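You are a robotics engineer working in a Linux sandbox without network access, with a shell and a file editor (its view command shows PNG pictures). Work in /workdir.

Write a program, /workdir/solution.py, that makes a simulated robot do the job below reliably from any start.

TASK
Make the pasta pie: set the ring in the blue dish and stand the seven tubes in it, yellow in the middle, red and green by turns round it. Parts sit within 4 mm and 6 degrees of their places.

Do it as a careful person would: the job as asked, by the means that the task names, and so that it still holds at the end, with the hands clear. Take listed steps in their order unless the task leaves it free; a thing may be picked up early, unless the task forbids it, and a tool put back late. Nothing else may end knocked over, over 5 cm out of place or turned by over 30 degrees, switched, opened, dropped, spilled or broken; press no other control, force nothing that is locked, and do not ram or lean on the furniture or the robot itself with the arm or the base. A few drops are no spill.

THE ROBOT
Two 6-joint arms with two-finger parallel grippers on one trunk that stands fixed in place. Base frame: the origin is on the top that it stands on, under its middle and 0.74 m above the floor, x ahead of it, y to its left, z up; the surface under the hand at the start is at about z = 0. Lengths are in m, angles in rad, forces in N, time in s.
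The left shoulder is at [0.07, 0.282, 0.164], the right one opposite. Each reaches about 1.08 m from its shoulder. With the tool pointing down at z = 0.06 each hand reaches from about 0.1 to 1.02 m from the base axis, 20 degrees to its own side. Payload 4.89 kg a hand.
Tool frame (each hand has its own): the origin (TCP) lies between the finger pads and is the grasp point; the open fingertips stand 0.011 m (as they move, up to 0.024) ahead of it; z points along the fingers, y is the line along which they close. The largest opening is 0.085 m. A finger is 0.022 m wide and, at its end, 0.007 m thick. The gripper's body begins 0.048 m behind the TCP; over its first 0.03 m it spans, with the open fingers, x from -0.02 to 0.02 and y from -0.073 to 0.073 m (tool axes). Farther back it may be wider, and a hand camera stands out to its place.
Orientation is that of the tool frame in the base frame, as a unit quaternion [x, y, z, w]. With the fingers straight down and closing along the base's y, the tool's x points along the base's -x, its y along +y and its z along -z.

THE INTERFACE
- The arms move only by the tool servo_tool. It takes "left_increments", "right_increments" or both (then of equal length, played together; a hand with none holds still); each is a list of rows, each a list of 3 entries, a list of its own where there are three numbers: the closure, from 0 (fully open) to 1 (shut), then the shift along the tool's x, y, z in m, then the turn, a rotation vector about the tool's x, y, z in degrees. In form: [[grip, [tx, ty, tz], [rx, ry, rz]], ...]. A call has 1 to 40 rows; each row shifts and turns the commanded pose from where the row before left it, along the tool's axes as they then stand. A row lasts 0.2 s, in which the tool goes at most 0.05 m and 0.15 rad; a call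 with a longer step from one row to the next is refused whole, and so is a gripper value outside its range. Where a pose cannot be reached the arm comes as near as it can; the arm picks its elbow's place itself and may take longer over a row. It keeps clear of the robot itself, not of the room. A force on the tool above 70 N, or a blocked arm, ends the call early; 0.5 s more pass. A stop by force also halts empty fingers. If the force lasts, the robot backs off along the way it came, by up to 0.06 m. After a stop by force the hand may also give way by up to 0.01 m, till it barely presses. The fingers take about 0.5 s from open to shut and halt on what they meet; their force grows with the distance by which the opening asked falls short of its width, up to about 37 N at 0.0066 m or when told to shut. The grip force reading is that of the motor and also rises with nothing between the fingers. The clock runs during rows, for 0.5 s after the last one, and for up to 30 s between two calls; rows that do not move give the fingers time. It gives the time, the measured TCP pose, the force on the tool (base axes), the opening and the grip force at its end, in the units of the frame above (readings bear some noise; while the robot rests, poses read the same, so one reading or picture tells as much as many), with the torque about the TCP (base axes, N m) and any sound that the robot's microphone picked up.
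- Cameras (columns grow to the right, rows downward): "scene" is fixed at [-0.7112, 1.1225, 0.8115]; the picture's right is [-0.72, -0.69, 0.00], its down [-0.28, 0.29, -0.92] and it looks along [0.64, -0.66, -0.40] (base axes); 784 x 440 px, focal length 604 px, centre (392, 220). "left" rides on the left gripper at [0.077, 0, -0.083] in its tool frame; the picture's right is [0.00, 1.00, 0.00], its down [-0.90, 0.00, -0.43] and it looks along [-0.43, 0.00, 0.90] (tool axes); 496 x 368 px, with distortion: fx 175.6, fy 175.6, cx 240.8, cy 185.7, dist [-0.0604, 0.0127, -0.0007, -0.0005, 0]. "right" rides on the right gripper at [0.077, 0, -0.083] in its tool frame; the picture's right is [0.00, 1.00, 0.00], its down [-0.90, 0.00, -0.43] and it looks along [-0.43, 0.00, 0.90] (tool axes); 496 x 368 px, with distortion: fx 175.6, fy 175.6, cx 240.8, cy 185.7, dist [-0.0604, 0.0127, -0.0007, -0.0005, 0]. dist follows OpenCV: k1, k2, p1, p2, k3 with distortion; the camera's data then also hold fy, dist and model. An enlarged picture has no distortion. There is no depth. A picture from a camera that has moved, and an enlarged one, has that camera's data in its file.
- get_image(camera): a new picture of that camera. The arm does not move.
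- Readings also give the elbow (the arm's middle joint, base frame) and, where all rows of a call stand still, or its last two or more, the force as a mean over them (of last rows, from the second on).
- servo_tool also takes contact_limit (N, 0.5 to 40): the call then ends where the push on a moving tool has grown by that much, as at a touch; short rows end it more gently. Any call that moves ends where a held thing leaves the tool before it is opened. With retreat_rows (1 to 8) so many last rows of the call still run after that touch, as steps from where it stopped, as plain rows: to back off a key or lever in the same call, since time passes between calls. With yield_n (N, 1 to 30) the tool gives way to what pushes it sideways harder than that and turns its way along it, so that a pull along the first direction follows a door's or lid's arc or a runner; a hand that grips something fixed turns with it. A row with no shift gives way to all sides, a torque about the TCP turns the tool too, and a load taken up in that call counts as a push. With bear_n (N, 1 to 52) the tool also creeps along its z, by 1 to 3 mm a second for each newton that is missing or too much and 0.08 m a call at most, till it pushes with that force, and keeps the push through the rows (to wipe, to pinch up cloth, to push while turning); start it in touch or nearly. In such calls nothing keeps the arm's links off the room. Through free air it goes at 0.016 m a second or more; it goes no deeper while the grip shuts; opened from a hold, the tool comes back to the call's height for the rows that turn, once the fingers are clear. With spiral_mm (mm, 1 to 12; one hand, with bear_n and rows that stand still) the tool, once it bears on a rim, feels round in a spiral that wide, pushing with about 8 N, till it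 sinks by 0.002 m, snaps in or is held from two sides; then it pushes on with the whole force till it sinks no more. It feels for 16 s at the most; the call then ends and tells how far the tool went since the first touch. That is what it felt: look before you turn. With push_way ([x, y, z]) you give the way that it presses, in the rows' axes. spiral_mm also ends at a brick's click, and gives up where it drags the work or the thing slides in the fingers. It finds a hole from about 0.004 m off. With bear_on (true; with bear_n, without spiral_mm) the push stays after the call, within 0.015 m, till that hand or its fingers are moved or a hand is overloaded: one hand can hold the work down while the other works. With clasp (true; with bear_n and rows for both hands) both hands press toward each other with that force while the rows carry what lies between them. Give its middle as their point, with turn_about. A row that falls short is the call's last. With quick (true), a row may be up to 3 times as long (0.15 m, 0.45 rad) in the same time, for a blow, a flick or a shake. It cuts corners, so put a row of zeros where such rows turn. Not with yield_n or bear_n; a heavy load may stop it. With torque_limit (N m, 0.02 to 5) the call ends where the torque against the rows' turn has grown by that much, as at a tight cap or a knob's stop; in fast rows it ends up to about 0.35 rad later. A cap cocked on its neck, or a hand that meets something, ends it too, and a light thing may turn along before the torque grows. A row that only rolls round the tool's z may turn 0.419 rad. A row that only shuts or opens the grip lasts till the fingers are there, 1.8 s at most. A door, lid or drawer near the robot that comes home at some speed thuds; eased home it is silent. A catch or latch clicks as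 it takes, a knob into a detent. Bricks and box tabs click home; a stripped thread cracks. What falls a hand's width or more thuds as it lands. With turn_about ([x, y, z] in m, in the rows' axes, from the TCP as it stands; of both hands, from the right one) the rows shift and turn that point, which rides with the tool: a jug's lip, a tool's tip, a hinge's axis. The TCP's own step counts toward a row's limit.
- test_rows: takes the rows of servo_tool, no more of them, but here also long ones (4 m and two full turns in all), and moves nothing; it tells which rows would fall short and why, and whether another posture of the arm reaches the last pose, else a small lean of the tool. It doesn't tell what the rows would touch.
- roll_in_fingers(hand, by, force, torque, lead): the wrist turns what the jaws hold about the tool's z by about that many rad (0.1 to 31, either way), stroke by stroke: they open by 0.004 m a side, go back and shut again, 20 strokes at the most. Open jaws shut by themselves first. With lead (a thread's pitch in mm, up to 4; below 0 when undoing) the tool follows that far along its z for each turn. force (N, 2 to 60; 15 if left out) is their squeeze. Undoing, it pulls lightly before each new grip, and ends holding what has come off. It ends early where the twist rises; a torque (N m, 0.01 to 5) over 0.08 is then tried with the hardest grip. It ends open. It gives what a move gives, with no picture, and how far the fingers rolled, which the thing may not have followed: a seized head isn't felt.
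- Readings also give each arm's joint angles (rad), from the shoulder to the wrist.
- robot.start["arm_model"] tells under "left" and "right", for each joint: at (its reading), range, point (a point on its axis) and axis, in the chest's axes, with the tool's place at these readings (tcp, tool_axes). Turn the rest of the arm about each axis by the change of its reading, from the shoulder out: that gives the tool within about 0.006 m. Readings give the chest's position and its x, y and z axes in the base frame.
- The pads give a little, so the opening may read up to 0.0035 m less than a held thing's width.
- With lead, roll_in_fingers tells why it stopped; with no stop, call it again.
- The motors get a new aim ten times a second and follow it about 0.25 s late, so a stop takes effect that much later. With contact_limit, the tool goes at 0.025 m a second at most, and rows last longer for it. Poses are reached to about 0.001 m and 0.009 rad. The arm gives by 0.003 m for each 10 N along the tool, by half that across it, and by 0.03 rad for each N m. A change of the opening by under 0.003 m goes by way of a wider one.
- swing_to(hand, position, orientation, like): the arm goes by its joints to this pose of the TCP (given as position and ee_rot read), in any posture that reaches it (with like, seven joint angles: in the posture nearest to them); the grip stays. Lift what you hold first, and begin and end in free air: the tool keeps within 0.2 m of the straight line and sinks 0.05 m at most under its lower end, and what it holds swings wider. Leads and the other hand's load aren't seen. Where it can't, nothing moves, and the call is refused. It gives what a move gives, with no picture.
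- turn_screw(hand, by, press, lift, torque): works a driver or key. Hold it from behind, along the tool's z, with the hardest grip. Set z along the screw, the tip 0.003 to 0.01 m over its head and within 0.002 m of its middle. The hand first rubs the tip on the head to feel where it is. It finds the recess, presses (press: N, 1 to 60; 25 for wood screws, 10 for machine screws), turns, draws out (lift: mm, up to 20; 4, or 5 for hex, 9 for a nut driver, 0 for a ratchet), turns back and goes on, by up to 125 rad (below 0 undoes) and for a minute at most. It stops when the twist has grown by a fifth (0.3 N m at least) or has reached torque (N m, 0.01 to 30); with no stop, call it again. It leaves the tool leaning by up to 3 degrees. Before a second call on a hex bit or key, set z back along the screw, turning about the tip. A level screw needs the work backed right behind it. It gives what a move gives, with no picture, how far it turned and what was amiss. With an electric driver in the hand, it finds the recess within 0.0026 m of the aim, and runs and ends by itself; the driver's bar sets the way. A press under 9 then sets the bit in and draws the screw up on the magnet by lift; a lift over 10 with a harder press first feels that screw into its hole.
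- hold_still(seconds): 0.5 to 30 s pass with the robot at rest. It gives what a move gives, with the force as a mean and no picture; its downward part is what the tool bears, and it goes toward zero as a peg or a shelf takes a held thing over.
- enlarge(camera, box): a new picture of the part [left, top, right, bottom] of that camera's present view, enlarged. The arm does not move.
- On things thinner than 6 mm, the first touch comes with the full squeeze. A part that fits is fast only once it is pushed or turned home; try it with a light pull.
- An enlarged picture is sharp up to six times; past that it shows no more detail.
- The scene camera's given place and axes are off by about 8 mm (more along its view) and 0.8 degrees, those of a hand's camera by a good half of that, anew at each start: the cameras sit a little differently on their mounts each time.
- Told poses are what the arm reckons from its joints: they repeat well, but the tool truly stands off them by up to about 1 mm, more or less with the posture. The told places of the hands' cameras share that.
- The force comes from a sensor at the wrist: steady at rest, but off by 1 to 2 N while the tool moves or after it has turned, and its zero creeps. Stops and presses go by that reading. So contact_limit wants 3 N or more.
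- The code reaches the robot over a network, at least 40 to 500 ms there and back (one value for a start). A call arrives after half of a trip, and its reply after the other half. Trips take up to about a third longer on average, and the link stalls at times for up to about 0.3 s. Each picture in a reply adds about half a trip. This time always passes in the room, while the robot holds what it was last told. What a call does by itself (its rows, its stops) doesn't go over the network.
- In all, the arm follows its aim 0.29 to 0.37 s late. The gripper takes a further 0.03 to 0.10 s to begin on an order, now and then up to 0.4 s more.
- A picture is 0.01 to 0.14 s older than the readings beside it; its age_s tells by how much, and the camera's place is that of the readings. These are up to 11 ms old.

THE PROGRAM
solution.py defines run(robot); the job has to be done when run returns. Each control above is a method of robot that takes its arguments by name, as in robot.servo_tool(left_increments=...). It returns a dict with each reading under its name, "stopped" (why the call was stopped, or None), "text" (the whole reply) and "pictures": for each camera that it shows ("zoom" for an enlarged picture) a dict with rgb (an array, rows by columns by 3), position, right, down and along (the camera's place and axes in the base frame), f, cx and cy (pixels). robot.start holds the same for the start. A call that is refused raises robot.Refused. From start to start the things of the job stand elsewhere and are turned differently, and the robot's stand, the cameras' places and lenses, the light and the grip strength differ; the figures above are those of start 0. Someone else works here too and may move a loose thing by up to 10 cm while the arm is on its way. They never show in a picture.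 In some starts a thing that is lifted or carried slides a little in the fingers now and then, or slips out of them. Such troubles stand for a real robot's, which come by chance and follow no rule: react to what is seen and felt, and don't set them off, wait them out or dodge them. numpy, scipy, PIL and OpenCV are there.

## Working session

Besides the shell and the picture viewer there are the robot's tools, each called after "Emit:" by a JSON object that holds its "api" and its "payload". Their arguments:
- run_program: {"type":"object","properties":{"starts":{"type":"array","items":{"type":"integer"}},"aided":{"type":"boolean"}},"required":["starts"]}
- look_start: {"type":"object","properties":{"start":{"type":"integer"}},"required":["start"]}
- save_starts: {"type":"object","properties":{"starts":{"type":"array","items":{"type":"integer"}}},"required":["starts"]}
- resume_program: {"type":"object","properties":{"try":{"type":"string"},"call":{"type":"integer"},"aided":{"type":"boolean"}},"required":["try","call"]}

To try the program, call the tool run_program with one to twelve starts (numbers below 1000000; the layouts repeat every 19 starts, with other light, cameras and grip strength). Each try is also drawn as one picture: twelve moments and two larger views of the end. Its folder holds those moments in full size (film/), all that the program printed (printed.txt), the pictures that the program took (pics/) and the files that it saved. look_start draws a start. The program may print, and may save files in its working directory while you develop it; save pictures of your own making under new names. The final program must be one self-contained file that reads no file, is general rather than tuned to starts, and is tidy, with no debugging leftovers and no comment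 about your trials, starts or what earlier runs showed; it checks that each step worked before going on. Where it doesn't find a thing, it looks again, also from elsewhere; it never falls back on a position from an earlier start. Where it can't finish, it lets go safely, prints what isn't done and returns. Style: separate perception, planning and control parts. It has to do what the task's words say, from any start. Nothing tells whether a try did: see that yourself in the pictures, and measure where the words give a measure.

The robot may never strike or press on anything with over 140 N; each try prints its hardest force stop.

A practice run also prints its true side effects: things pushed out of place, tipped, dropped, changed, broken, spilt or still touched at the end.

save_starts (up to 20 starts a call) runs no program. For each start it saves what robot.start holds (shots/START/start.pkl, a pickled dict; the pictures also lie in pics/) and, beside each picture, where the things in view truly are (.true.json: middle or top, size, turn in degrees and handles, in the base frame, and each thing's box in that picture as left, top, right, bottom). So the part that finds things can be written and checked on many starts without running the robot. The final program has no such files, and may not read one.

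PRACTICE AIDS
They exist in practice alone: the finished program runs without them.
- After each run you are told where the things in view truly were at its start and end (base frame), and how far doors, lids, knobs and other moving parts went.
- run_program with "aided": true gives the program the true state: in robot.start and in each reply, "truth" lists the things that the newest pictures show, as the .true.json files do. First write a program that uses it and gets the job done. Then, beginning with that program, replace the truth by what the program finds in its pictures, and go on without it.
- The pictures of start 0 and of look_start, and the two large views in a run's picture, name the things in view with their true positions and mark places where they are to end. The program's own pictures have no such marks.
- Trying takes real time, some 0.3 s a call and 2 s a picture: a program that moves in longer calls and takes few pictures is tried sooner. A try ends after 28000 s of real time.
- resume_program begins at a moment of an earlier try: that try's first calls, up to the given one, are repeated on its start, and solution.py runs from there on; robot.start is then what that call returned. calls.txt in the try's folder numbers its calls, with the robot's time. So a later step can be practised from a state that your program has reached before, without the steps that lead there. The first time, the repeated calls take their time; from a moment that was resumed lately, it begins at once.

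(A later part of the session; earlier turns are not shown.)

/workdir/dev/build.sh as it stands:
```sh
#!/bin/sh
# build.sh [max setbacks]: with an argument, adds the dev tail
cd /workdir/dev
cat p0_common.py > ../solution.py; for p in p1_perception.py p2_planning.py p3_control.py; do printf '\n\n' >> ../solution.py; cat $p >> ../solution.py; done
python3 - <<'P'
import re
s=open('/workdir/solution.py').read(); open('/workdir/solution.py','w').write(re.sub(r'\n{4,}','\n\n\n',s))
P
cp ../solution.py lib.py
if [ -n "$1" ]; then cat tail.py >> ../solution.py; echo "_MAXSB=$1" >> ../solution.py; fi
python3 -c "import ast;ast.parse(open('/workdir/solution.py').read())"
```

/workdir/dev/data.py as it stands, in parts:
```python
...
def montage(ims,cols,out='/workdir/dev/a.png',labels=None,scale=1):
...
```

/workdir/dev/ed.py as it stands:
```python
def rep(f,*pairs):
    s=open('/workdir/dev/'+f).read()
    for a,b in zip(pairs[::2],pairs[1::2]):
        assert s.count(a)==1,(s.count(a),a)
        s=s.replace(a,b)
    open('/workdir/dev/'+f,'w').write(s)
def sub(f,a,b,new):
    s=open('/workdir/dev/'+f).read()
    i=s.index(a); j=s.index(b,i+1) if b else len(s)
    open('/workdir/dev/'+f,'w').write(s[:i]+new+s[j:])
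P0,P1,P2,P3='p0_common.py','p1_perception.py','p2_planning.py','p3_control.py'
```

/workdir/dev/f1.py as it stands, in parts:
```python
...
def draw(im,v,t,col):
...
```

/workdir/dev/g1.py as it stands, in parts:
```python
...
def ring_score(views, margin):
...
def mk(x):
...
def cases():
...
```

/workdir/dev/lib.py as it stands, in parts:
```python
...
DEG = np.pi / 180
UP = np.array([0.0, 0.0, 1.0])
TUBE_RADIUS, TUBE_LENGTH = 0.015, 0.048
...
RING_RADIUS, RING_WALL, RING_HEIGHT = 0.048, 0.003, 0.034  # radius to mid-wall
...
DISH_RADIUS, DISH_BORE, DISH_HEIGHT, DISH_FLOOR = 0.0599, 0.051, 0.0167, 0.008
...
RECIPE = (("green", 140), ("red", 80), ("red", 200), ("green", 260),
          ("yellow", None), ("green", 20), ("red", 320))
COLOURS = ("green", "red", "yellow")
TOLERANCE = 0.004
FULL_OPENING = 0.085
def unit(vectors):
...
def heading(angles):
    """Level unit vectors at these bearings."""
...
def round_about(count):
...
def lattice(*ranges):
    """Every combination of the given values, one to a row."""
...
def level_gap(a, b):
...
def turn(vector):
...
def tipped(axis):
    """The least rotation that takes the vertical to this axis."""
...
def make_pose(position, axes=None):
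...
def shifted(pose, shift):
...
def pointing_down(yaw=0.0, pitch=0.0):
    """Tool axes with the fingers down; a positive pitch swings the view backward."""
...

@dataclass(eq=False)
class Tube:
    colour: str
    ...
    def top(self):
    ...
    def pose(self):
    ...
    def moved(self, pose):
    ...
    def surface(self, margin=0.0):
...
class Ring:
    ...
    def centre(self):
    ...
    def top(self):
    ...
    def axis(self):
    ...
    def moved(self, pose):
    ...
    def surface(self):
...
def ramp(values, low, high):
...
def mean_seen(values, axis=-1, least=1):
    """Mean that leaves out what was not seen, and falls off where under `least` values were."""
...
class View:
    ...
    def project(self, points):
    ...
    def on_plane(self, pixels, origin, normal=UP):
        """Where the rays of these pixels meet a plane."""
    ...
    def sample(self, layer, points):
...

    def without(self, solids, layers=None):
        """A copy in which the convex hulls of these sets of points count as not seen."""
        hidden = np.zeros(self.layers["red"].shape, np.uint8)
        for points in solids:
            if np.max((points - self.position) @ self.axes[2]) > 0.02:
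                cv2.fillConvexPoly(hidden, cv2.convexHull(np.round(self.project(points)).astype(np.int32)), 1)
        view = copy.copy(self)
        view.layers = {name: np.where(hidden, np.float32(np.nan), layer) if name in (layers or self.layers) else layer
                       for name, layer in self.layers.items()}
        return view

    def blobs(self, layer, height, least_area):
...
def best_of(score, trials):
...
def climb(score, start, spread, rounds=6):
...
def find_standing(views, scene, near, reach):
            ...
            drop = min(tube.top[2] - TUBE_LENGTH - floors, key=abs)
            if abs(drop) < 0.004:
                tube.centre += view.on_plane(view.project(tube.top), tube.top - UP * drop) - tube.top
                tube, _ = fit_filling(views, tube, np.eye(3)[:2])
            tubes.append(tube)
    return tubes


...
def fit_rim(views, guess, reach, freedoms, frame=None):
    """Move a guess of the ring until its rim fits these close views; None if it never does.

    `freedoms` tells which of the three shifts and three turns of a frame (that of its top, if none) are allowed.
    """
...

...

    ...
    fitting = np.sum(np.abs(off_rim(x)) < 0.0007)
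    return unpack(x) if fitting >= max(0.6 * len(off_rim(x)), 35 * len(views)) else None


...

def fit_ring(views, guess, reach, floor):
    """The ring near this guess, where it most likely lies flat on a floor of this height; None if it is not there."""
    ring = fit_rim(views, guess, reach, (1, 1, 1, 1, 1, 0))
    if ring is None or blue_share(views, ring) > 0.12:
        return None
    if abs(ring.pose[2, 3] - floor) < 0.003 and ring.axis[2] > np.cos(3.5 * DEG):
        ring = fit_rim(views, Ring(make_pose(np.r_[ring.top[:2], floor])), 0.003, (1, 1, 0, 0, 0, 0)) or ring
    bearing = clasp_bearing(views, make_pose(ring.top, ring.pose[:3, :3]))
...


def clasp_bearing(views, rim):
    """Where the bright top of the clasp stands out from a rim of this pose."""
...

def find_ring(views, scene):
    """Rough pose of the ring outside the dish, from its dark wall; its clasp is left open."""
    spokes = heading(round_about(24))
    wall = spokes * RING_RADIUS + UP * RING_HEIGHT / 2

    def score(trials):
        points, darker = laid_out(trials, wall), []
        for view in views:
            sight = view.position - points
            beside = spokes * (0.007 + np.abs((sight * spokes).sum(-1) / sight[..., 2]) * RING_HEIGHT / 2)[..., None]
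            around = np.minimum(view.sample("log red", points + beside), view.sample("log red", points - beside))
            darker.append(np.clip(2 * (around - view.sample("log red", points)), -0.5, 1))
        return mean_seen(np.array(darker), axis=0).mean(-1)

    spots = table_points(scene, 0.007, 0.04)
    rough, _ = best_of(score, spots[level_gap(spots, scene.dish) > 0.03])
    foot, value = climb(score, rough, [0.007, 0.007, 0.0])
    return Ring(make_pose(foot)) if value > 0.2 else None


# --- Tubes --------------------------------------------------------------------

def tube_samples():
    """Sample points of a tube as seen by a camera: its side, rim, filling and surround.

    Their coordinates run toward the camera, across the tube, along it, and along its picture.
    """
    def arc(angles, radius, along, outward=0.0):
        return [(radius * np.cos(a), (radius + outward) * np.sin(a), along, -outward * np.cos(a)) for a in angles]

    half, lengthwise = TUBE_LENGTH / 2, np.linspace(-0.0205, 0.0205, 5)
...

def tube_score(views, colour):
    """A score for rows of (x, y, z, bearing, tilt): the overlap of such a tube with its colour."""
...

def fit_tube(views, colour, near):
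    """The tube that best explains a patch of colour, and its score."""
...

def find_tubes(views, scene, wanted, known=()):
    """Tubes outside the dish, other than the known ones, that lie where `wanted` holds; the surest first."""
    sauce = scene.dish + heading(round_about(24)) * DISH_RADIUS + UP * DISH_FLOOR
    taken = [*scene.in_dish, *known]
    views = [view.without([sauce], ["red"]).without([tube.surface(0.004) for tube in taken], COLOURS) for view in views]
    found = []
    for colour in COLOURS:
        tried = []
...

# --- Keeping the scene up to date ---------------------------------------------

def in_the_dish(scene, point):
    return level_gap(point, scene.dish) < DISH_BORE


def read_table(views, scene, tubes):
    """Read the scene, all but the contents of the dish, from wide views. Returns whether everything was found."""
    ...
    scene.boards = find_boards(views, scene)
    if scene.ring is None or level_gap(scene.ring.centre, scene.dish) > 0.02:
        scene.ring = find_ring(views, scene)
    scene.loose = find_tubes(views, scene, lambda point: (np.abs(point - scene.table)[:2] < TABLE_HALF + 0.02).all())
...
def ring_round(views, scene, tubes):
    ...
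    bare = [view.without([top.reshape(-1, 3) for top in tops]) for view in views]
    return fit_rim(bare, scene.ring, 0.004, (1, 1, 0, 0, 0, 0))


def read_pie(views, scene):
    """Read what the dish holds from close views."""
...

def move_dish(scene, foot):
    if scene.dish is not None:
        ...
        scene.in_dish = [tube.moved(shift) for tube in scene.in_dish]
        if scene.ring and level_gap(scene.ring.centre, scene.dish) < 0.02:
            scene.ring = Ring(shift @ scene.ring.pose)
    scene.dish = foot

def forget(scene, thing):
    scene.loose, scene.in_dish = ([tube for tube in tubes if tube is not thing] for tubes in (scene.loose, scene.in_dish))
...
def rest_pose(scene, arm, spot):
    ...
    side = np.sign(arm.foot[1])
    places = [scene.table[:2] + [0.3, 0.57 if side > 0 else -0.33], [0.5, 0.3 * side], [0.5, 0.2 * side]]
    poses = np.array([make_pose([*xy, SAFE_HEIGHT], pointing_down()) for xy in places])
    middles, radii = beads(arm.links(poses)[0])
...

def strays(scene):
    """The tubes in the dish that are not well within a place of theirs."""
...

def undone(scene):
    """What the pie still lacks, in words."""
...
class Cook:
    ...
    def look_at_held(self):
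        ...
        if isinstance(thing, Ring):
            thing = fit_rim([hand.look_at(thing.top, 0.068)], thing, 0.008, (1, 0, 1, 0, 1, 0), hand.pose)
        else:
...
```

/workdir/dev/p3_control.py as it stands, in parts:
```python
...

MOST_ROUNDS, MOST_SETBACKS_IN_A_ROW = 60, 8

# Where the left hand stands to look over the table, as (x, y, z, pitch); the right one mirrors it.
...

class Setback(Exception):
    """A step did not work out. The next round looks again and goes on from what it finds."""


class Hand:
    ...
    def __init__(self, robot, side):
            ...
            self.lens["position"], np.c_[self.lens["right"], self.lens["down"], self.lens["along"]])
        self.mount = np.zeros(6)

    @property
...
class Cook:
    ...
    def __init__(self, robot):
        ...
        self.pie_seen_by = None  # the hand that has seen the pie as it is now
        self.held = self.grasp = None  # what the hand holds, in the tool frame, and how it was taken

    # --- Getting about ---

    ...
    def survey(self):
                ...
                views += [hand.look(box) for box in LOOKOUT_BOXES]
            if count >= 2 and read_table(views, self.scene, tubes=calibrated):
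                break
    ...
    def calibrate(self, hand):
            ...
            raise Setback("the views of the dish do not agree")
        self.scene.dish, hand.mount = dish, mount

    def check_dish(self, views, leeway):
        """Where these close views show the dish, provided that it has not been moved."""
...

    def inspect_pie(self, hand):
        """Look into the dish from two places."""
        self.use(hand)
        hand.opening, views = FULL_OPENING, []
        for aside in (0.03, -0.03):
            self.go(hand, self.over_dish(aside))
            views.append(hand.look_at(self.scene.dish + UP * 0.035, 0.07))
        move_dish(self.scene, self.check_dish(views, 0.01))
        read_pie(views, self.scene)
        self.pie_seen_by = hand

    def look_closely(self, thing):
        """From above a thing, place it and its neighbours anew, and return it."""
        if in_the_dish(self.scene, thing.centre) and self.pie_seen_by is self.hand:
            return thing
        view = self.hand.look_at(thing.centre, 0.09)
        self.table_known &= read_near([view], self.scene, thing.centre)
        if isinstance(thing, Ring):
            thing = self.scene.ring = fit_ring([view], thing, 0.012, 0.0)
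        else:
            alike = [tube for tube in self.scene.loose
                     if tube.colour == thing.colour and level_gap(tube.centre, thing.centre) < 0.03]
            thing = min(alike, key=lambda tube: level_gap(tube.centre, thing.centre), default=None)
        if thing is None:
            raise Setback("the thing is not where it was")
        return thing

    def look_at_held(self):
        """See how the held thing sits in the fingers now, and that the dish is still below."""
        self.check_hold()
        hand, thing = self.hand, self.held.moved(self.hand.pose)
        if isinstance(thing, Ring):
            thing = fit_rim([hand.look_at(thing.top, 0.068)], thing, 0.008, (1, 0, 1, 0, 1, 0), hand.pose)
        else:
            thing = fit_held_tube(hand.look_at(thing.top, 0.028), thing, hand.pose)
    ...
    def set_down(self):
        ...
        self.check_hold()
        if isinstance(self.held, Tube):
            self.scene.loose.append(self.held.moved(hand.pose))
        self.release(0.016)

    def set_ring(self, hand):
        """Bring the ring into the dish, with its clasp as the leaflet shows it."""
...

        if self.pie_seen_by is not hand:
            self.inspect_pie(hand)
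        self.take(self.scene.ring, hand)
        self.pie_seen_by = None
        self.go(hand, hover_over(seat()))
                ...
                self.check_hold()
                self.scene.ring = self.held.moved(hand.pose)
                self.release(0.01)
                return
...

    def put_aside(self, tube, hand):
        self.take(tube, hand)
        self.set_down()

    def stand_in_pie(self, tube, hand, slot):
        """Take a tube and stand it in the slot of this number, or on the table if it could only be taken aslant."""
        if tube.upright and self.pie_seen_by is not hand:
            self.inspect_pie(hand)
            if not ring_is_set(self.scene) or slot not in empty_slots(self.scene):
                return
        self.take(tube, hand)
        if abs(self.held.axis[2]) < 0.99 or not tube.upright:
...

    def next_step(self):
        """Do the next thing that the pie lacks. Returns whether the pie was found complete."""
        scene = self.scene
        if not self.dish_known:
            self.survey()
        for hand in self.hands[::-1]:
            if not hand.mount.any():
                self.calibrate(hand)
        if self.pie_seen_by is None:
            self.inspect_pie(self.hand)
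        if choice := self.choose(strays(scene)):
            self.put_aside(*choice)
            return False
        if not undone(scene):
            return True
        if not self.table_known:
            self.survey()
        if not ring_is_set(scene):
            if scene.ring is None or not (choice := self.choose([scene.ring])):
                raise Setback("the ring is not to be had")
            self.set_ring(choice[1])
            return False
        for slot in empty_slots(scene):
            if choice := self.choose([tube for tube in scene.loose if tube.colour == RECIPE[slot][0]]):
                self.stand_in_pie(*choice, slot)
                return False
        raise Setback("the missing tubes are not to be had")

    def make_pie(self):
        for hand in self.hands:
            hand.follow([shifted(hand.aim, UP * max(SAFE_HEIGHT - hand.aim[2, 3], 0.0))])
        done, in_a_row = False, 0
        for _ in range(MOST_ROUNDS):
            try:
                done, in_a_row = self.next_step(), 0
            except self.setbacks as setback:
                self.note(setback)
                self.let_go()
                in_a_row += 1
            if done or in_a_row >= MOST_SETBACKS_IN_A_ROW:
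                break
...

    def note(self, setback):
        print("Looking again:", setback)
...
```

```bash
cd /workdir/dev; python3 - <<'E'
from ed import *
rep(P1,'''    """Move a guess of the ring until its rim fits these close views; None if it never does.

    `freedoms`''','''    """Move a guess of the ring until its rim fits these close views. Returns it (or None) and the share that fits.

    `freedoms`''',
'''    return unpack(x) if fitting >= max(0.6 * len(off_rim(x)), 35 * len(views)) else None''',
'''    return unpack(x) if fitting >= max(0.6 * len(off_rim(x)), 35 * len(views)) else None, fitting / (120 * len(views))''',
'''    ring = fit_rim(views, guess, reach, (1, 1, 1, 1, 1, 0))
''','''    ring, _ = fit_rim(views, guess, reach, (1, 1, 1, 1, 1, 0))
''','''0.003, (1, 1, 0, 0, 0, 0)) or ring''','''0.003, (1, 1, 0, 0, 0, 0))[0] or ring''',
'''0.004, (1, 1, 0, 0, 0, 0))
''','''0.004, (1, 1, 0, 0, 0, 0))[0]
''')
rep(P3,'thing = fit_rim(','thing, _ = fit_rim(')
E
./build.sh; cat > g3.py <<'E'
from g1 import *
R={**pickle.load(open('g1_0.pkl','rb')),**pickle.load(open('g1_1.pkl','rb'))}
for i,(name,dish,c,T,S,C) in enumerate(cases()):
    if i%2!=int(sys.argv[1]): continue
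    V=[view(e) for e in C]; g=R[name].centre if level_gap(R[name].centre,c)<.03 else c+[.003,.003,-.006]
    x,val=climb(ring_score(V,.003),np.r_[g+UP*.004,0,0],[.012,.012,.012,.4,.4],8)
    f=lambda r:'None' if r is None else '%s t%.0f'%(np.round((r.centre-c)*1000),np.degrees(np.arccos(r.axis[2])))
    r,sh=fit_rim(V,mk(x),.008,(1,1,1,1,1,0))
    fits=[fit_rim(V,mk(np.r_[g+UP*.004,l[:2]]),.012,(1,1,1,1,1,0)) for l in (np.zeros(3),*heading(round_about(5))*.3)]
    r2,sh2=max(fits,key=lambda q:q[1])
    print(name,len(V),'t%.0f'%T['tilt'],'| %.2f'%val,f(mk(x)),'|',f(r),'%.2f'%sh,'|',f(r2),'%.2f'%sh2,'%.2f'%fits[0][1],flush=True)
E
export OMP_NUM_THREADS=1; time (python3 g3.py 0 > o1 & python3 g3.py 1 > o2; wait); cat o1 o2 | sort | sed 's/ \+/ /g; s/\. / /g; s/\.\]/]/g; s/-0 /0 /g; s/\[ /[/g'
```

```text
57:104 2 t0 | 0.59 [-6 4 11] t31 | [-2 0 1] t1 0.90 | [-2 0 1] t1 0.90 0.90
57:115 2 t0 | 0.63 [-2 -3 7] t11 | [-2 0 1] t1 0.93 | [-2 0 1] t1 0.94 0.93
57:41 2 t11 | 0.26 [1 4 6] t22 | [-2 0 2] t12 0.92 | [-2 0 2] t12 0.92 0.92
57:60 2 t15 | 0.62 [1 -1 -5] t15 | [-2 -1 0] t16 0.88 | [-2 -1 0] t16 0.88 0.87
57:71 2 t0 | 0.58 [-2 -4 4] t6 | [-1 0 1] t2 0.77 | [-1 0 1] t2 0.78 0.77
57:82 2 t12 | 0.75 [-3 -1 -2] t12 | [-2 0 -0] t13 0.87 | [-2 0 -0] t13 0.88 0.87
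57:93 2 t0 | 0.53 [2 -1 15] t31 | [-2 1 0] t2 0.92 | [-1 1 0] t2 0.93 0.93
58:107 2 t31 | 0.72 [0 0 3] t33 | [-1 -1 4] t31 0.95 | [-1 -1 4] t31 0.95 0.33
58:37 2 t0 | 0.47 [2 -1 2] t4 | [-1 -1 1] t1 0.86 | [-1 -1 1] t1 0.87 0.86
58:48 2 t0 | 0.69 [1 -2 -5] t1 | [-1 -1 1] t1 0.77 | [-1 -1 1] t1 0.78 0.78
58:77 2 t0 | 0.56 [3 -2 -20] t12 | [-2 0 1] t1 0.98 | [-2 0 1] t1 0.98 0.98
58:88 2 t14 | 0.73 [13 2 13] t30 | None 0.21 | [-1 0 2] t15 0.92 0.92
59:108 2 t167 | 0.40 [-5 2 7] t12 | [0 1 2] t13 1.00 | [0 1 2] t13 1.00 0.99
59:41 2 t0 | 0.47 [-4 0 -6] t6 | [0 0 1] t2 0.93 | [0 0 1] t2 0.93 0.93
59:52 2 t15 | 0.60 [-1 -1 2] t18 | [0 0 2] t15 0.95 | [0 0 2] t15 0.94 0.94
59:71 2 t19 | 0.62 [-2 0 -2] t21 | [-2 0 -1] t18 0.85 | [-2 0 -1] t18 0.85 0.85
59:82 2 t0 | 0.51 [-5 1 7] t10 | [0 0 0] t2 0.92 | [0 0 0] t2 0.92 0.91
59:93 2 t0 | 0.49 [-3 4 3] t24 | [0 0 1] t2 0.92 | [0 0 1] t2 0.92 0.92
60:105 1 t8 | 0.54 [-3 3 16] t33 | [-1 1 2] t7 0.98 | [-1 1 2] t7 1.00 1.00
60:41 2 t23 | 0.56 [0 5 11] t27 | [0 1 3] t22 0.91 | [0 1 3] t22 0.91 0.88
60:52 2 t14 | 0.73 [-1 -1 -3] t16 | [0 -1 -0] t14 0.85 | [0 -1 -0] t14 0.85 0.83
60:63 2 t0 | 0.63 [-1 -1 3] t5 | [0 0 1] t1 0.89 | [0 0 1] t2 0.89 0.89
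60:83 2 t0 | 0.55 [9 -3 6] t29 | [0 -1 1] t1 0.90 | [0 -1 1] t1 0.90 0.90
60:94 2 t7 | 0.40 [3 3 -10] t31 | [-1 1 1] t5 0.94 | [-1 1 1] t5 0.93 0.93
63:41 2 t0 | 0.18 [0 -6 9] t27 | [0 0 -0] t2 0.92 | [0 0 -0] t2 0.92 0.92
63:56 2 t25 | 0.63 [2 0 -7] t23 | [-1 0 -0] t24 0.78 | [-1 0 -0] t24 0.78 0.77
65:100 2 t13 | 0.53 [2 -2 15] t14 | [0 0 1] t14 0.95 | [0 0 1] t14 0.95 0.94
65:111 2 t0 | 0.37 [-1 -3 -5] t10 | [-1 0 1] t1 0.79 | [-1 0 1] t1 0.79 0.79
65:45 2 t9 | 0.43 [1 2 -4] t8 | [-1 0 -0] t8 0.91 | [-1 0 -0] t8 0.91 0.91
65:56 2 t11 | 0.58 [2 -1 2] t19 | [0 1 1] t11 0.95 | [0 1 1] t11 0.96 0.95
65:67 2 t7 | 0.61 [-3 1 3] t10 | [0 -1 -0] t7 0.94 | [0 -1 -0] t7 0.94 0.94
65:78 2 t4 | 0.54 [0 0 -3] t4 | [-2 0 1] t5 0.93 | [-2 0 1] t5 0.93 0.93
65:89 2 t11 | 0.60 [-3 -3 2] t16 | [-1 0 1] t11 0.97 | [-1 0 1] t11 0.98 0.97
66:100 2 t180 | 0.60 [-3 -1 10] t16 | [-1 0 0] t1 1.00 | [-1 0 0] t1 1.00 1.00
66:111 2 t180 | 0.40 [-3 -1 8] t13 | [0 0 1] t1 0.91 | [0 0 1] t1 0.92 0.91
66:41 2 t0 | 0.48 [6 1 -4] t6 | [1 0 0] t1 0.88 | [1 0 0] t1 0.89 0.88
66:56 2 t16 | 0.53 [6 0 -1] t17 | [1 0 1] t16 0.91 | [1 0 1] t16 0.91 0.91
66:67 2 t180 | 0.50 [-4 0 1] t10 | [0 0 1] t0 1.00 | [0 0 1] t0 1.00 1.00
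66:78 2 t169 | 0.41 [5 4 -3] t18 | [0 0 1] t11 1.00 | [0 0 1] t11 1.00 1.00
66:89 2 t180 | 0.33 [0 -5 4] t19 | [0 1 1] t1 0.98 | [0 1 1] t1 0.98 0.98
68:101 2 t7 | 0.54 [9 2 2] t36 | [2 -1 0] t11 0.52 | [0 -1 1] t6 0.93 0.93
68:46 2 t16 | 0.57 [2 0 3] t18 | [0 0 -1] t15 0.97 | [0 0 -1] t15 0.98 0.97
68:57 2 t6 | 0.59 [4 -3 -0] t20 | [-1 -1 1] t5 0.96 | [-1 -1 1] t5 0.96 0.96
68:68 2 t11 | 0.63 [-4 -1 2] t12 | [-1 -1 0] t10 0.89 | [-1 -1 0] t10 0.91 0.90
68:79 2 t0 | 0.48 [0 -5 -1] t18 | [-1 0 1] t2 0.82 | [-1 0 1] t2 0.82 0.82
68:90 2 t6 | 0.65 [7 1 -3] t22 | None 0.32 | [-1 0 1] t5 0.95 0.94
real	0m13.777s
user	0m25.788s
sys	0m0.200s
```

```bash
cd /workdir/dev; cp lib.py v2_solution.py; python3 - <<'E'
from ed import *
# ---- View helpers
rep(P1,'''    def without(self, solids, layers=None):
        """A copy in which the convex hulls of these sets of points count as not seen."""
        hidden = np.zeros(self.layers["red"].shape, np.uint8)
        for points in solids:
            if np.max((points - self.position) @ self.axes[2]) > 0.02:
                cv2.fillConvexPoly(hidden, cv2.convexHull(np.round(self.project(points)).astype(np.int32)), 1)
        view = copy.copy(self)
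        view.layers = {name: np.where(hidden, np.float32(np.nan), layer) if name in (layers or self.layers) else layer
                       for name, layer in self.layers.items()}
        return view
''','''    def covered_by(self, solids):
        """The pixels within the convex hulls of these sets of points."""
        covered = np.zeros(self.layers["red"].shape, np.uint8)
        for points in solids:
            if np.max((points - self.position) @ self.axes[2]) > 0.02:
                cv2.fillConvexPoly(covered, cv2.convexHull(np.round(self.project(points)).astype(np.int32)), 1)
        return covered

    def with_layers(self, layers):
        view = copy.copy(self)
        view.layers = {**self.layers, **layers}
        return view

    def without(self, solids, layers=None):
        """A copy in which what these sets of points cover counts as not seen."""
        hidden = self.covered_by(solids)
        return self.with_layers({name: np.where(hidden, np.float32(np.nan), self.layers[name])
                                 for name in layers or self.layers})
''',
'''            if abs(drop) < 0.004:
                tube.centre += view.on_plane(view.project(tube.top), tube.top - UP * drop) - tube.top
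                tube, _ = fit_filling(views, tube, np.eye(3)[:2])
            tubes.append(tube)
''','''            if abs(drop) < 0.004:
                tube.centre += view.on_plane(view.project(tube.top), tube.top - UP * drop) - tube.top
                tubes.append(fit_filling(views, tube, np.eye(3)[:2])[0])
            elif not in_the_dish(scene, tube.top):
                tubes.append(tube)
''')
sub(P1,'def fit_ring(','def clasp_bearing','''def fit_ring(views, scene, near, reach):
    """The ring whose centre is near this point, flat or aslant; None if it is not there."""
    fits = []
    for lean in (np.zeros(3), *heading(round_about(5)) * 0.3):
        fits.append(fit_rim(views, ring_at(near, unit(UP + lean)), reach, (1, 1, 1, 1, 1, 0)))
        if fits[-1][1] > 0.7:
            break
    ring, _ = max(fits, key=lambda fit: fit[1])
    if ring is None or blue_share(views, ring) > 0.12:
        return None
    floor = DISH_FLOOR if in_the_dish(scene, ring.centre) else 0.0
    if abs(ring.pose[2, 3] - floor) < 0.003 and ring.axis[2] > np.cos(3.5 * DEG):
        ring = fit_rim(views, Ring(make_pose(np.r_[ring.top[:2], floor])), 0.003, (1, 1, 0, 0, 0, 0))[0] or ring
    bearing = clasp_bearing(views, make_pose(ring.top, ring.pose[:3, :3]))
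    return Ring(ring.pose @ make_pose(np.zeros(3), turn(UP * bearing)))


''')
sub(P1,'def find_ring(','# --- Tubes ---','''def find_ring(views, scene):
    """Rough place of the ring, from its dark wall; its lean and its clasp are left open."""
    spokes = heading(round_about(24))

    def score(trials):
        """For rows of the centre's x, y and z and the axis's x and y."""
        axes = unit(np.c_[trials[:, 3:], np.ones(len(trials))])[:, None]
        outward = unit(spokes - axes * (axes * spokes).sum(-1, keepdims=True))
        wall, darker = trials[:, None, :3] + outward * RING_RADIUS, []
        for view in views:
            sight = view.position - wall
            breadth = np.abs((sight * outward).sum(-1) / (sight * axes).sum(-1)) * RING_HEIGHT
            beside = outward * (0.007 + breadth / 2)[..., None]
            around = np.minimum(view.sample("log red", wall + beside), view.sample("log red", wall - beside))
            darker.append(np.clip(2 * (around - view.sample("log red", wall)), -0.5, 1)
                          - 0.7 * view.sample("blue", wall))
        return mean_seen(np.array(darker), axis=0).mean(-1)

    spots, fits = table_points(scene, 0.009, 0.04), []
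    for lean in (np.zeros(3), *heading(round_about(6)) * 0.35):
        height = RING_HEIGHT / 2 + RING_RADIUS * np.linalg.norm(lean)
        rough, _ = best_of(score, np.c_[spots + UP * height, np.tile(lean[:2], (len(spots), 1))])
        fits.append(climb(score, rough, [0.01, 0.01, 0.01, 0.25, 0.25], 8))
        if fits[-1][1] > 0.36:
            break
    best, value = max(fits, key=lambda fit: fit[1])
    return ring_at(np.r_[best[:2], max(best[2] + 0.004, RING_HEIGHT / 2)]) if value > 0.25 else None


''')
rep(P0,'''@dataclass
class Scene:''','''def ring_at(centre, axis=UP):
    return Ring(make_pose(centre - axis * RING_HEIGHT / 2, tipped(axis)))


@dataclass
class Scene:''')
sub(P1,'def tube_score(','def fit_tube(','''def grain_along(view, points, axes):
    """How well the grain of the picture runs along these axes at these points: 1 along, 0 across."""
    x, y = np.moveaxis(unit(view.project(points + axes[:, None] * 0.001) - view.project(points)), -1, 0)
    return (1 + view.sample("grain cos", points) * (x * x - y * y) + view.sample("grain sin", points) * 2 * x * y) / 2


def tube_score(views, colour, doubt=0.25):
    """A score for rows of (x, y, z, bearing, tilt): the overlap of such a tube with its colour, and with its ribs.

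    The greater the doubt, the more of the tube has to be in sight for a high score.
    """
    def score(trials):
        centres, axes = trials[:, :3], tube_axes(trials)
        shared, joint = 0.0, doubt
        for view in views:
            sight = unit(view.position - centres)
            end_on = (sight * axes).sum(-1)
            along = axes * np.where(end_on < 0, -1, 1)[:, None]
            across = unit(np.cross(along, sight))
            frames = np.stack([np.cross(across, along), across, along, np.cross(sight, across)], 1)
            side, rim, filling, surround = (centres[:, None] + part @ frames for part in TUBE_SAMPLES)
            ribbed = grain_along(view, side, axes) if "grain cos" in view.layers else 1.0
            for coloured, area in ((view.sample(colour, side) * ribbed, np.sqrt(np.maximum(1 - end_on ** 2, 0))),
                                   (view.sample(colour, rim), 0.14 * np.abs(end_on))):
                shared = shared + area * np.nan_to_num(coloured).mean(-1)
                joint = joint + area * (~np.isnan(coloured)).mean(-1)
            wrong = view.sample(colour, filling) + 0.5 * (1 - view.sample("pale", filling)) * np.abs(axes[:, 2:])
            joint = joint + 0.35 * np.abs(end_on) * np.nan_to_num(wrong).mean(-1)
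            joint = joint + 0.5 * np.nan_to_num(view.sample(colour, surround)).mean(-1)
        return shared / joint
    return score


''')
rep(P1,'''    sauce = scene.dish + heading(round_about(24)) * DISH_RADIUS + UP * DISH_FLOOR
    taken = [*scene.in_dish, *known]
    views = [view.without([sauce], ["red"]).without([tube.surface(0.004) for tube in taken], COLOURS) for view in views]
''','''    taken = [*scene.in_dish, *known]
    views = [view.without([sauce_outline(scene)], ["red"]).without([tube.surface(0.004) for tube in taken], COLOURS)
             for view in views]
''','''def find_tubes(''','''def sauce_outline(scene):
    return scene.dish + heading(round_about(24)) * DISH_RADIUS + UP * DISH_FLOOR


def find_tubes(''',
'''# --- Keeping the scene up to date''','''def find_sauce_hue(views, scene):
    """The hue in which a camera shows the sauce, from its views of the empty dish."""
    offsets = np.linspace(-0.022, 0.022, 9)
    return np.nanmedian([view.sample("hue", scene.dish + lattice(offsets, offsets, [DISH_FLOOR])) for view in views])


def against_sauce(view, scene, sauce_hue):
    """A close view of the dish made fit to tell tubes from sauce: they are more orange, and their ribs give a grain."""
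    def blurred(layer, sigma):
        return cv2.GaussianBlur(layer, (0, 0), sigma)

    layers = view.layers
    hue = blurred(layers["hue"].clip(-5, 30), 1.5)
    orange = ramp(hue - sauce_hue, 0.6, 2.2) * ramp(hue, 24, 20) * ramp(layers["saturation"], 0.2, 0.3)
    down, right = np.gradient(layers["log red"] - blurred(layers["log red"], 3))
    strength = down ** 2 + right ** 2 + 1e-6
    return view.with_layers({"red": np.where(view.covered_by([sauce_outline(scene)]), orange, layers["red"]),
                             "grain cos": blurred((down ** 2 - right ** 2) / strength, 3),
                             "grain sin": blurred(-2 * down * right / strength, 3)})


def fit_fallen(views, scene, colour):
    """The tube of this colour, at any height and slant over the dish, that best fits the views, and its score."""
    score, offsets, fits = tube_score(views, colour, len(views) / 2), np.arange(-0.048, 0.049, 0.008), []
    slants = (([0], 0), (round_about(8), 50), (round_about(6) / 2, 90))
    for height in DISH_FLOOR + np.linspace(TUBE_RADIUS, 1.5 * TUBE_LENGTH, 6):
        trials = np.vstack([lattice(scene.dish[0] + offsets, scene.dish[1] + offsets, [height], bearings, [tilt * DEG])
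                            for bearings, tilt in slants])
        fits.append(climb(score, best_of(score, trials)[0], [0.006, 0.006, 0.008, 0.4, 0.5]))
    best, value = climb(score, max(fits, key=lambda fit: fit[1])[0], [0.003, 0.003, 0.005, 0.2, 0.25])
    if best[2] < DISH_FLOOR + TUBE_RADIUS + 0.003:
        best[[2, 4]] = DISH_FLOOR + TUBE_RADIUS, np.pi / 2
        best, value = climb(score, best, [0.003, 0.003, 0.0, 0.15, 0.0])
    return Tube(colour, best[:3], tube_axes(best)), value


def find_fallen(views, scene, sauce_hue):
    """Tubes that lie or lean in the dish, or on the tubes that stand in it."""
    views, fallen = [against_sauce(view, scene, sauce_hue) for view in views], []
    while len(scene.in_dish + fallen) < len(RECIPE):
        bare = [view.without([tube.surface(0.002) for tube in scene.in_dish + fallen], COLOURS) for view in views]
        fits = [fit_fallen(bare, scene, colour) for colour in COLOURS
                if any(in_the_dish(scene, point) for view in bare for _, point in view.blobs(colour, 0.045, 2.5e-4))]
        fits = [fit for fit in fits if fit[1] > 0.36 and in_the_dish(scene, fit[0].centre)]
        if not fits:
            break
        fallen.append(max(fits, key=lambda fit: fit[1])[0])
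    return fallen


# --- Keeping the scene up to date''',
'''def read_table(''','''def ring_is_in_dish(scene):
    return scene.ring is not None and level_gap(scene.ring.centre, scene.dish) < 0.008


def read_table(''',
'''    if scene.ring is None or level_gap(scene.ring.centre, scene.dish) > 0.02:
        scene.ring = find_ring''','''    if not ring_is_in_dish(scene):
        scene.ring = find_ring''',
'''        if scene.ring and level_gap(scene.ring.centre, scene.dish) < 0.02:
            scene.ring = Ring(shift @ scene.ring.pose)''','''        if ring_is_in_dish(scene):
            scene.ring = scene.ring.moved(shift)''')
sub(P1,'def read_pie(','def move_dish','''def read_pie(views, scene, sauce_hue):
    """Read what the dish holds from close views."""
    scene.in_dish = find_standing(views, scene, scene.dish, DISH_BORE)
    scene.in_dish += find_fallen(views, scene, sauce_hue)
    if ring_is_in_dish(scene) and scene.in_dish:
        scene.ring = ring_round(views, scene, scene.in_dish) or scene.ring
        return
    ring = fit_ring(views, scene, scene.dish + UP * (DISH_FLOOR + RING_HEIGHT / 2), 0.006)
    if ring or ring_is_in_dish(scene):
        scene.ring = ring


''')
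E
./build.sh; cat > f3.py <<'E'
# false positives of find_fallen + blue_share on ring data
import lib
from rl import *
import time
vals=[]
_ff=lib.fit_fallen
def ff(v,s,c):
    r=_ff(v,s,c); vals.append('%s%.2f'%(c[0],r[1])); return r
lib.fit_fallen=ff
for d in sum((sorted(glob.glob('/workdir/runs/%s*'%a)) for a in sys.argv[1:]),[]):
    run=d.split('/')[-1]; L=load(run); t0=time.time(); out=[]
    dish=np.array([t for c in L for t in (c['truth'] or []) if 'dish' in t['name']][0]['centre']); dish[2]=0
    H={h:find_sauce_hue([view(c) for c in L if c['tag']=='calibrate' and c['hand']==h],Scene(dish=dish)) for h in ('left','right')}
    M=[e for e in L if e['tag']=='inspect_pie']
    for k in range(0,len(M)-1,2):
        V=[view(e) for e in M[k:k+2]]; sc=Scene(dish=dish); vals.clear()
        sc.in_dish=find_standing(V,sc,dish,DISH_BORE); F=find_fallen(V,sc,H[M[k]['hand']])
        T=[t for t in M[k]['truth'] if 'tube' in t['name'] and level_gap(t['centre'],dish)<.051]
        if vals or len(T)!=len(sc.in_dish): out.append('%d:%d/%d+%d %s'%(M[k]['n'],len(T),len(sc.in_dish),len(F),','.join(vals)))
    print(run,len(M)//2,'%.0fs'%(time.time()-t0),' | '.join(out),flush=True)
E
export OMP_NUM_THREADS=1; (python3 f3.py 013 > o1 & python3 f3.py 015 014 > o2; wait); cat o1 o2
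```

```text
013_start19 11 3s 33:0/0+0 r0.15 | 38:1/1+0 r0.10
013_start22 12 3s 33:0/0+0 r0.15 | 38:1/1+0 r0.09
013_start23 14 4s 35:0/0+0 r0.28 | 37:0/0+0 r0.27 | 42:1/1+0 r0.25
013_start24 17 2s 
013_start26 13 4s 35:0/0+0 r0.18 | 38:0/0+0 r0.19 | 48:0/0+0 r0.18 | 53:1/1+0 r0.15
013_start27 61 7s 33:0/0+0 r0.15 | 38:1/1+0 r0.15
013_start31 14 3s 35:0/0+0 r0.14 | 40:1/1+0 r0.16
013_start33 20 9s 33:0/0+0 r0.13 | 35:0/0+0 r0.14 | 38:0/0+0 r0.13 | 51:1/1+0 r0.13 | 87:4/3+1 g0.48 | 89:3/2+1 g0.49 | 110:4/3+1 g0.48 | 113:4/3+1 g0.49 | 132:4/3+1 g0.49 | 141:4/3+1 g0.48 | 166:4/3+1 g0.48 | 191:4/3+1 g0.48 | 216:4/3+1 g0.48
015_start32 9 3s 33:0/0+0 r0.14 | 38:1/1+0 r0.13
015_start33 16 5s 33:0/0+0 r0.14 | 37:0/0+0 r0.13 | 39:0/0+0 r0.12 | 44:1/1+0 r0.13
015_start34 13 4s 33:0/0+0 r0.12 | 38:1/1+0 r0.12 | 40:1/1+0 r0.13
015_start35 18 6s 44:0/0+0 r0.15 | 49:1/1+0 r0.13 | 52:1/1+0 r0.20 | 62:1/1+0 r0.20 | 65:1/1+0 r0.18 | 76:1/1+0 r0.21
015_start36 12 3s 33:0/0+0 r0.09 | 38:1/1+0 r0.11
015_start37 13 4s 33:0/0+0 r0.16 | 37:0/0+0 r0.13 | 42:1/1+0 r0.16
014_start27 2 1s 33:0/0+0 r0.15
014_start38 1 0s 
014_start39 2 1s 33:0/0+0 r0.14
014_start40 7 2s 33:0/0+0 r0.16 | 38:1/1+0 r0.14
014_start41 6 2s 33:0/0+0 r0.13 | 38:1/1+0 r0.11
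014_start42 6 2s 37:0/0+0 r0.38 | 42:1/1+0 r0.37
014_start44 5 2s 33:0/0+0 r0.13 | 38:1/1+0 r0.15 | 41:1/1+0 r0.14
014_start47 3 1s 35:0/0+0 r0.14
014_start48 2 0s 
014_start49 5 1s 46:0/0+0 r0.12 | 51:1/1+0 r0.14
```

```bash
cd /workdir/dev; cat > f4.py <<'E'
from f1 import draw
from rl import *
ims=[]
for run,n in (('014_start42',37),('013_start23',35),('015_start35',62)):
    L=load(run); dish=np.array([t for c in L for t in (c['truth'] or []) if 'dish' in t['name']][0]['centre']); dish[2]=0; sc=Scene(dish=dish)
    h=find_sauce_hue([view(c) for c in L if c['tag']=='calibrate' and c['hand']==L[n]['hand']],sc)
    V=[view(e) for e in L[n:n+2]]; st=find_standing(V,sc,dish,DISH_BORE)
    V=[against_sauce(v,sc,h).without([t.surface(.002) for t in st],COLOURS) for v in V]; t,val=fit_fallen(V,sc,'red'); print(h,val,(t.centre-dish)*1000,t.axis)
    for v,e in zip(V,L[n:n+2]):
        im=rgb(e); draw(im,v,t,(255,255,255)); ims+=[im,np.uint8(np.nan_to_num(v.layers['red'],nan=.3)[...,None].repeat(3,2)*255)]
montage(ims,4,scale=.6)
E
python3 f4.py
```

```text
5.6453896 0.38083732400353765 [-38.6 -61.9  41.9] [-0.3  0.9  0.3]
4.764341 0.2844791685754835 [-39.5 -57.4  42.9] [-0.2  1.   0. ]
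7.660451 0.199765194736901 [ 17.8 -60.5  83.9] [0.7 0.7 0.3]
```

View /workdir/dev/a.png

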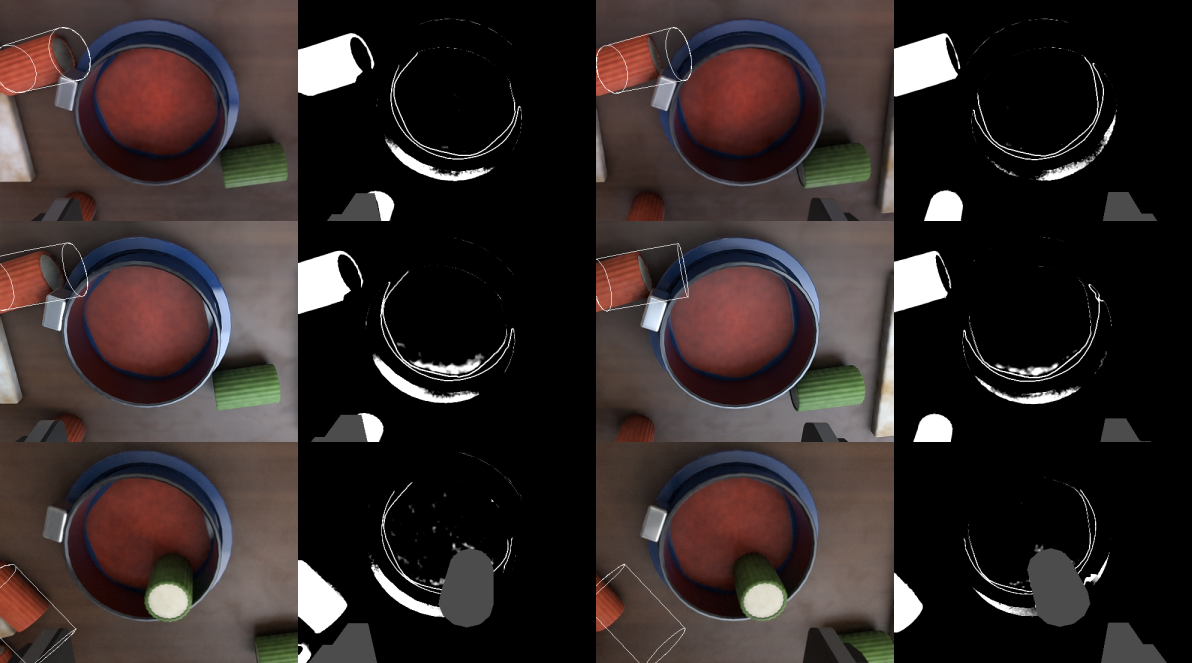

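```bash
cd /workdir/dev; python3 - <<'E'
from ed import *
rep(P1,'''def sauce_outline(scene):
    return scene.dish + heading(round_about(24)) * DISH_RADIUS + UP * DISH_FLOOR
''','''def sauce_outline(scene):
    """Points round the sauce, and round the place of the ring, whose wall mirrors it."""
    spokes = heading(round_about(24))
    return scene.dish + UP * DISH_FLOOR + np.vstack([spokes * DISH_RADIUS, spokes * RING_RADIUS + UP * RING_HEIGHT])
''','''        bare = [view.without([tube.surface(0.002) for tube in scene.in_dish + fallen], COLOURS) for view in views]
''','''        known = [tube.surface(0.002) for tube in scene.loose + scene.in_dish + fallen]
        bare = [view.without(known, COLOURS) for view in views]
''','return level_gap(point, scene.dish) < DISH_BORE','return level_gap(point, scene.dish) < DISH_RADIUS',
'find_standing(views, scene, scene.dish, DISH_BORE)','find_standing(views, scene, scene.dish, DISH_RADIUS)')
sub(P2,'def strays(','def undone','''def strays(scene, leeway=TOLERANCE):
    """The tubes in the dish that are not in a place of theirs, the uppermost first."""
    places = slots(scene) if ring_is_set(scene) else []
    return sorted((tube for tube in scene.in_dish if not any(fills(tube, slot, leeway) for slot in places)),
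                  key=lambda tube: -tube.centre[2])


def in_the_way(scene, stray):
    """What may have to come out before a stray can be taken: the other tubes, the nearest first, and the ring."""
    tubes = sorted(scene.in_dish, key=lambda tube: level_gap(tube.centre, stray.centre))[1:]
    near = scene.ring is not None and level_gap(scene.ring.centre, stray.centre) < 2 * RING_RADIUS
    return tubes + [scene.ring] * near


''')
rep(P2,'near = scene.ring is not None and level_gap(scene.ring.centre, stray.centre) < 2 * RING_RADIUS\n    return tubes + [scene.ring] * near',
 'if scene.ring is not None and level_gap(scene.ring.centre, stray.centre) < 2 * RING_RADIUS:\n        return tubes + [scene.ring]\n    return tubes',
'''    places = [scene.table[:2] + [0.3, 0.57 if side > 0 else -0.33], [0.5, 0.3 * side], [0.5, 0.2 * side]]
''','''    outer = scene.table[1] + (0.57 if side > 0 else -0.33)
    places = [[scene.table[0] + 0.3, outer], [0.5, 0.3 * side], [0.5, 0.2 * side], [0.27, outer]]
''')
rep(P3,'''        self.mount = np.zeros(6)
''','''        self.mount, self.sauce_hue = np.zeros(6), None  # of its camera, once calibrated
''','''        self.scene.dish, hand.mount = dish, mount
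''','''        self.scene.dish, hand.mount = dish, mount
        hand.sauce_hue = find_sauce_hue(views, self.scene)
''','''MOST_ROUNDS, MOST_SETBACKS_IN_A_ROW = 60, 8
''','''MOST_ROUNDS, MOST_SETBACKS_IN_A_ROW, MOST_TOUCH_UPS = 90, 8, 3
''','''        self.held = self.grasp = None  # what the hand holds, in the tool frame, and how it was taken
''','''        self.held = self.grasp = None  # what the hand holds, in the tool frame, and how it was taken
        self.setbacks_in_a_row = self.touch_ups = 0
''','''            if count >= 2 and read_table(''','''            if count >= np.clip(self.setbacks_in_a_row, 2, len(LOOKOUTS)) and read_table(''',
'''        if self.pie_seen_by is not hand:
            self.inspect_pie(hand)
        self.take(self.scene.ring, hand)
''','''        self.take(self.scene.ring, hand)
''','''        if tube.upright and self.pie_seen_by is not hand:
            self.inspect_pie(hand)
            if not ring_is_set(self.scene) or slot not in empty_slots(self.scene):
                return
''','','''    def put_aside(self, tube, hand):
        self.take(tube, hand)
        self.set_down()
''','''    def put_aside(self, things):
        """Set the first of these things that can be taken on a free spot. Returns whether there was one."""
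        for thing in things:
            if choice := self.choose([thing]):
                self.take(*choice)
                self.set_down()
                return True
        return False
''','''        if isinstance(self.held, Tube):
            self.scene.loose.append(self.held.moved(hand.pose))
        self.release(0.016)''','''        remember(self.scene, self.held.moved(hand.pose))
        self.release(0.016)''','''                self.scene.ring = self.held.moved(hand.pose)
''','''                remember(self.scene, self.held.moved(hand.pose))
''')
sub(P1,'def forget(',None,'''def remember(scene, thing):
    if isinstance(thing, Ring):
        scene.ring = thing
    else:
        scene.loose.append(thing)


def forget(scene, thing):
    scene.loose = [tube for tube in scene.loose if tube is not thing]
    scene.in_dish = [tube for tube in scene.in_dish if tube is not thing]
    if thing is scene.ring:
        scene.ring = None
''')
sub(P3,'    def inspect_pie(','    def look_at_held','''    def inspect_pie(self, hand):
        """Look into the dish from two places, and from two more if something in it is amiss."""
        self.use(hand)
        hand.opening, views = FULL_OPENING, []
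        for places in PIE_VIEWS:
            for aside, yaw in places:
                self.go(hand, self.over_dish(aside, yaw=yaw * DEG))
                views.append(hand.look_at(self.scene.dish + UP * 0.035, 0.07))
            move_dish(self.scene, self.check_dish(views, 0.01))
            read_pie(views, self.scene, hand.sauce_hue)
            if not strays(self.scene):
                break
        self.pie_seen_by = hand

    def look_closely(self, thing):
        """From above a thing, place it and its neighbours anew, and return it."""
        if thing in self.scene.in_dish:
            return thing
        hand, views = self.hand, [self.hand.look_at(thing.centre, 0.09)]
        self.table_known &= read_near(views, self.scene, thing.centre)
        if isinstance(thing, Ring):
            with suppress(Setback):
                self.go(hand, shifted(hand.aim, (thing.centre - hand.aim[:3, 3]) * [1, 1, 0]))
                views.append(hand.look_at(thing.centre, 0.09))
            thing = self.scene.ring = fit_ring(views, self.scene, thing.centre, 0.012)
        else:
            alike = [tube for tube in self.scene.loose
                     if tube.colour == thing.colour and level_gap(tube.centre, thing.centre) < 0.03]
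            thing = min(alike, key=lambda tube: level_gap(tube.centre, thing.centre), default=None)
        if thing is None:
            raise Setback("the thing is not where it was")
        return thing

''')
rep(P3,'''

class Setback(''','''
# Pairs of views into the dish, as (y from the dish, yaw).
PIE_VIEWS = (((0.03, 0), (-0.03, 0)), ((0.0, 90), (0.0, -90)))


class Setback(''')
sub(P3,'    def next_step(','    def note','''    def next_step(self):
        """Do the next thing that the pie lacks. Returns whether the pie was found complete."""
        scene = self.scene
        if not self.dish_known:
            self.survey()
        for hand in self.hands[::-1]:
            if not hand.mount.any():
                self.calibrate(hand)
        if self.pie_seen_by is None:
            self.inspect_pie(self.hand)
        wrong = strays(scene)
        untidy = strays(scene, 0.75 * TOLERANCE) if self.touch_ups < MOST_TOUCH_UPS else []
        if not (undone(scene) or untidy):
            return True
        if not self.table_known:
            self.survey()
        if wrong:
            if not self.put_aside(wrong + in_the_way(scene, wrong[0])):
                raise Setback("a tube that is wrong in the dish cannot be taken out")
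        elif untidy:
            self.touch_ups += 1
            self.put_aside(untidy)
        elif not ring_is_set(scene):
            self.add_ring()
        else:
            self.add_tube()
        return False

    def add_ring(self):
        if self.scene.ring is None or not (choice := self.choose([self.scene.ring])):
            raise Setback("the ring is not to be had")
        if self.pie_seen_by is choice[1]:
            self.set_ring(*choice)
        else:
            self.inspect_pie(choice[1])

    def add_tube(self):
        for slot in empty_slots(self.scene):
            if choice := self.choose([tube for tube in self.scene.loose if tube.colour == RECIPE[slot][0]]):
                break
        else:
            self.pie_seen_by = None
            raise Setback("the missing tubes are not to be had")
        tube, hand = choice
        if self.pie_seen_by is hand or not tube.upright:
            self.stand_in_pie(tube, hand, slot)
        else:
            self.inspect_pie(hand)

    def make_pie(self):
        for hand in self.hands:
            hand.follow([shifted(hand.aim, UP * max(SAFE_HEIGHT - hand.aim[2, 3], 0.0))])
        done = False
        for _ in range(MOST_ROUNDS):
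            try:
                done, self.setbacks_in_a_row = self.next_step(), 0
            except self.setbacks as setback:
                self.note(setback)
                self.let_go()
                self.setbacks_in_a_row += 1
            if done or self.setbacks_in_a_row >= MOST_SETBACKS_IN_A_ROW:
                break
        for hand in (self.hand, self.other(self.hand)):
            with suppress(*self.setbacks):
                self.go(hand, make_pose([0.44, 0.3 * hand.sign, SAFE_HEIGHT], pointing_down()))
        print("The pasta pie is made." if done else "Not done: " + "; ".join(undone(self.scene) or ["the last check"]))

''')
rep(P3,'def set_ring(self, hand):','def set_ring(self, ring, hand):','self.take(self.scene.ring, hand)','self.take(ring, hand)')
E
grep -n "pie_seen_by" p3_control.py
```

```text
114:        self.pie_seen_by = None  # the hand that has seen the pie as it is now
217:        self.pie_seen_by = hand
269:            self.pie_seen_by = None
313:        self.pie_seen_by = None
341:        self.pie_seen_by = None
373:            self.pie_seen_by = None
398:        if self.pie_seen_by is None:
421:        if self.pie_seen_by is choice[1]:
431:            self.pie_seen_by = None
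434:        if self.pie_seen_by is hand or not tube.upright:
```

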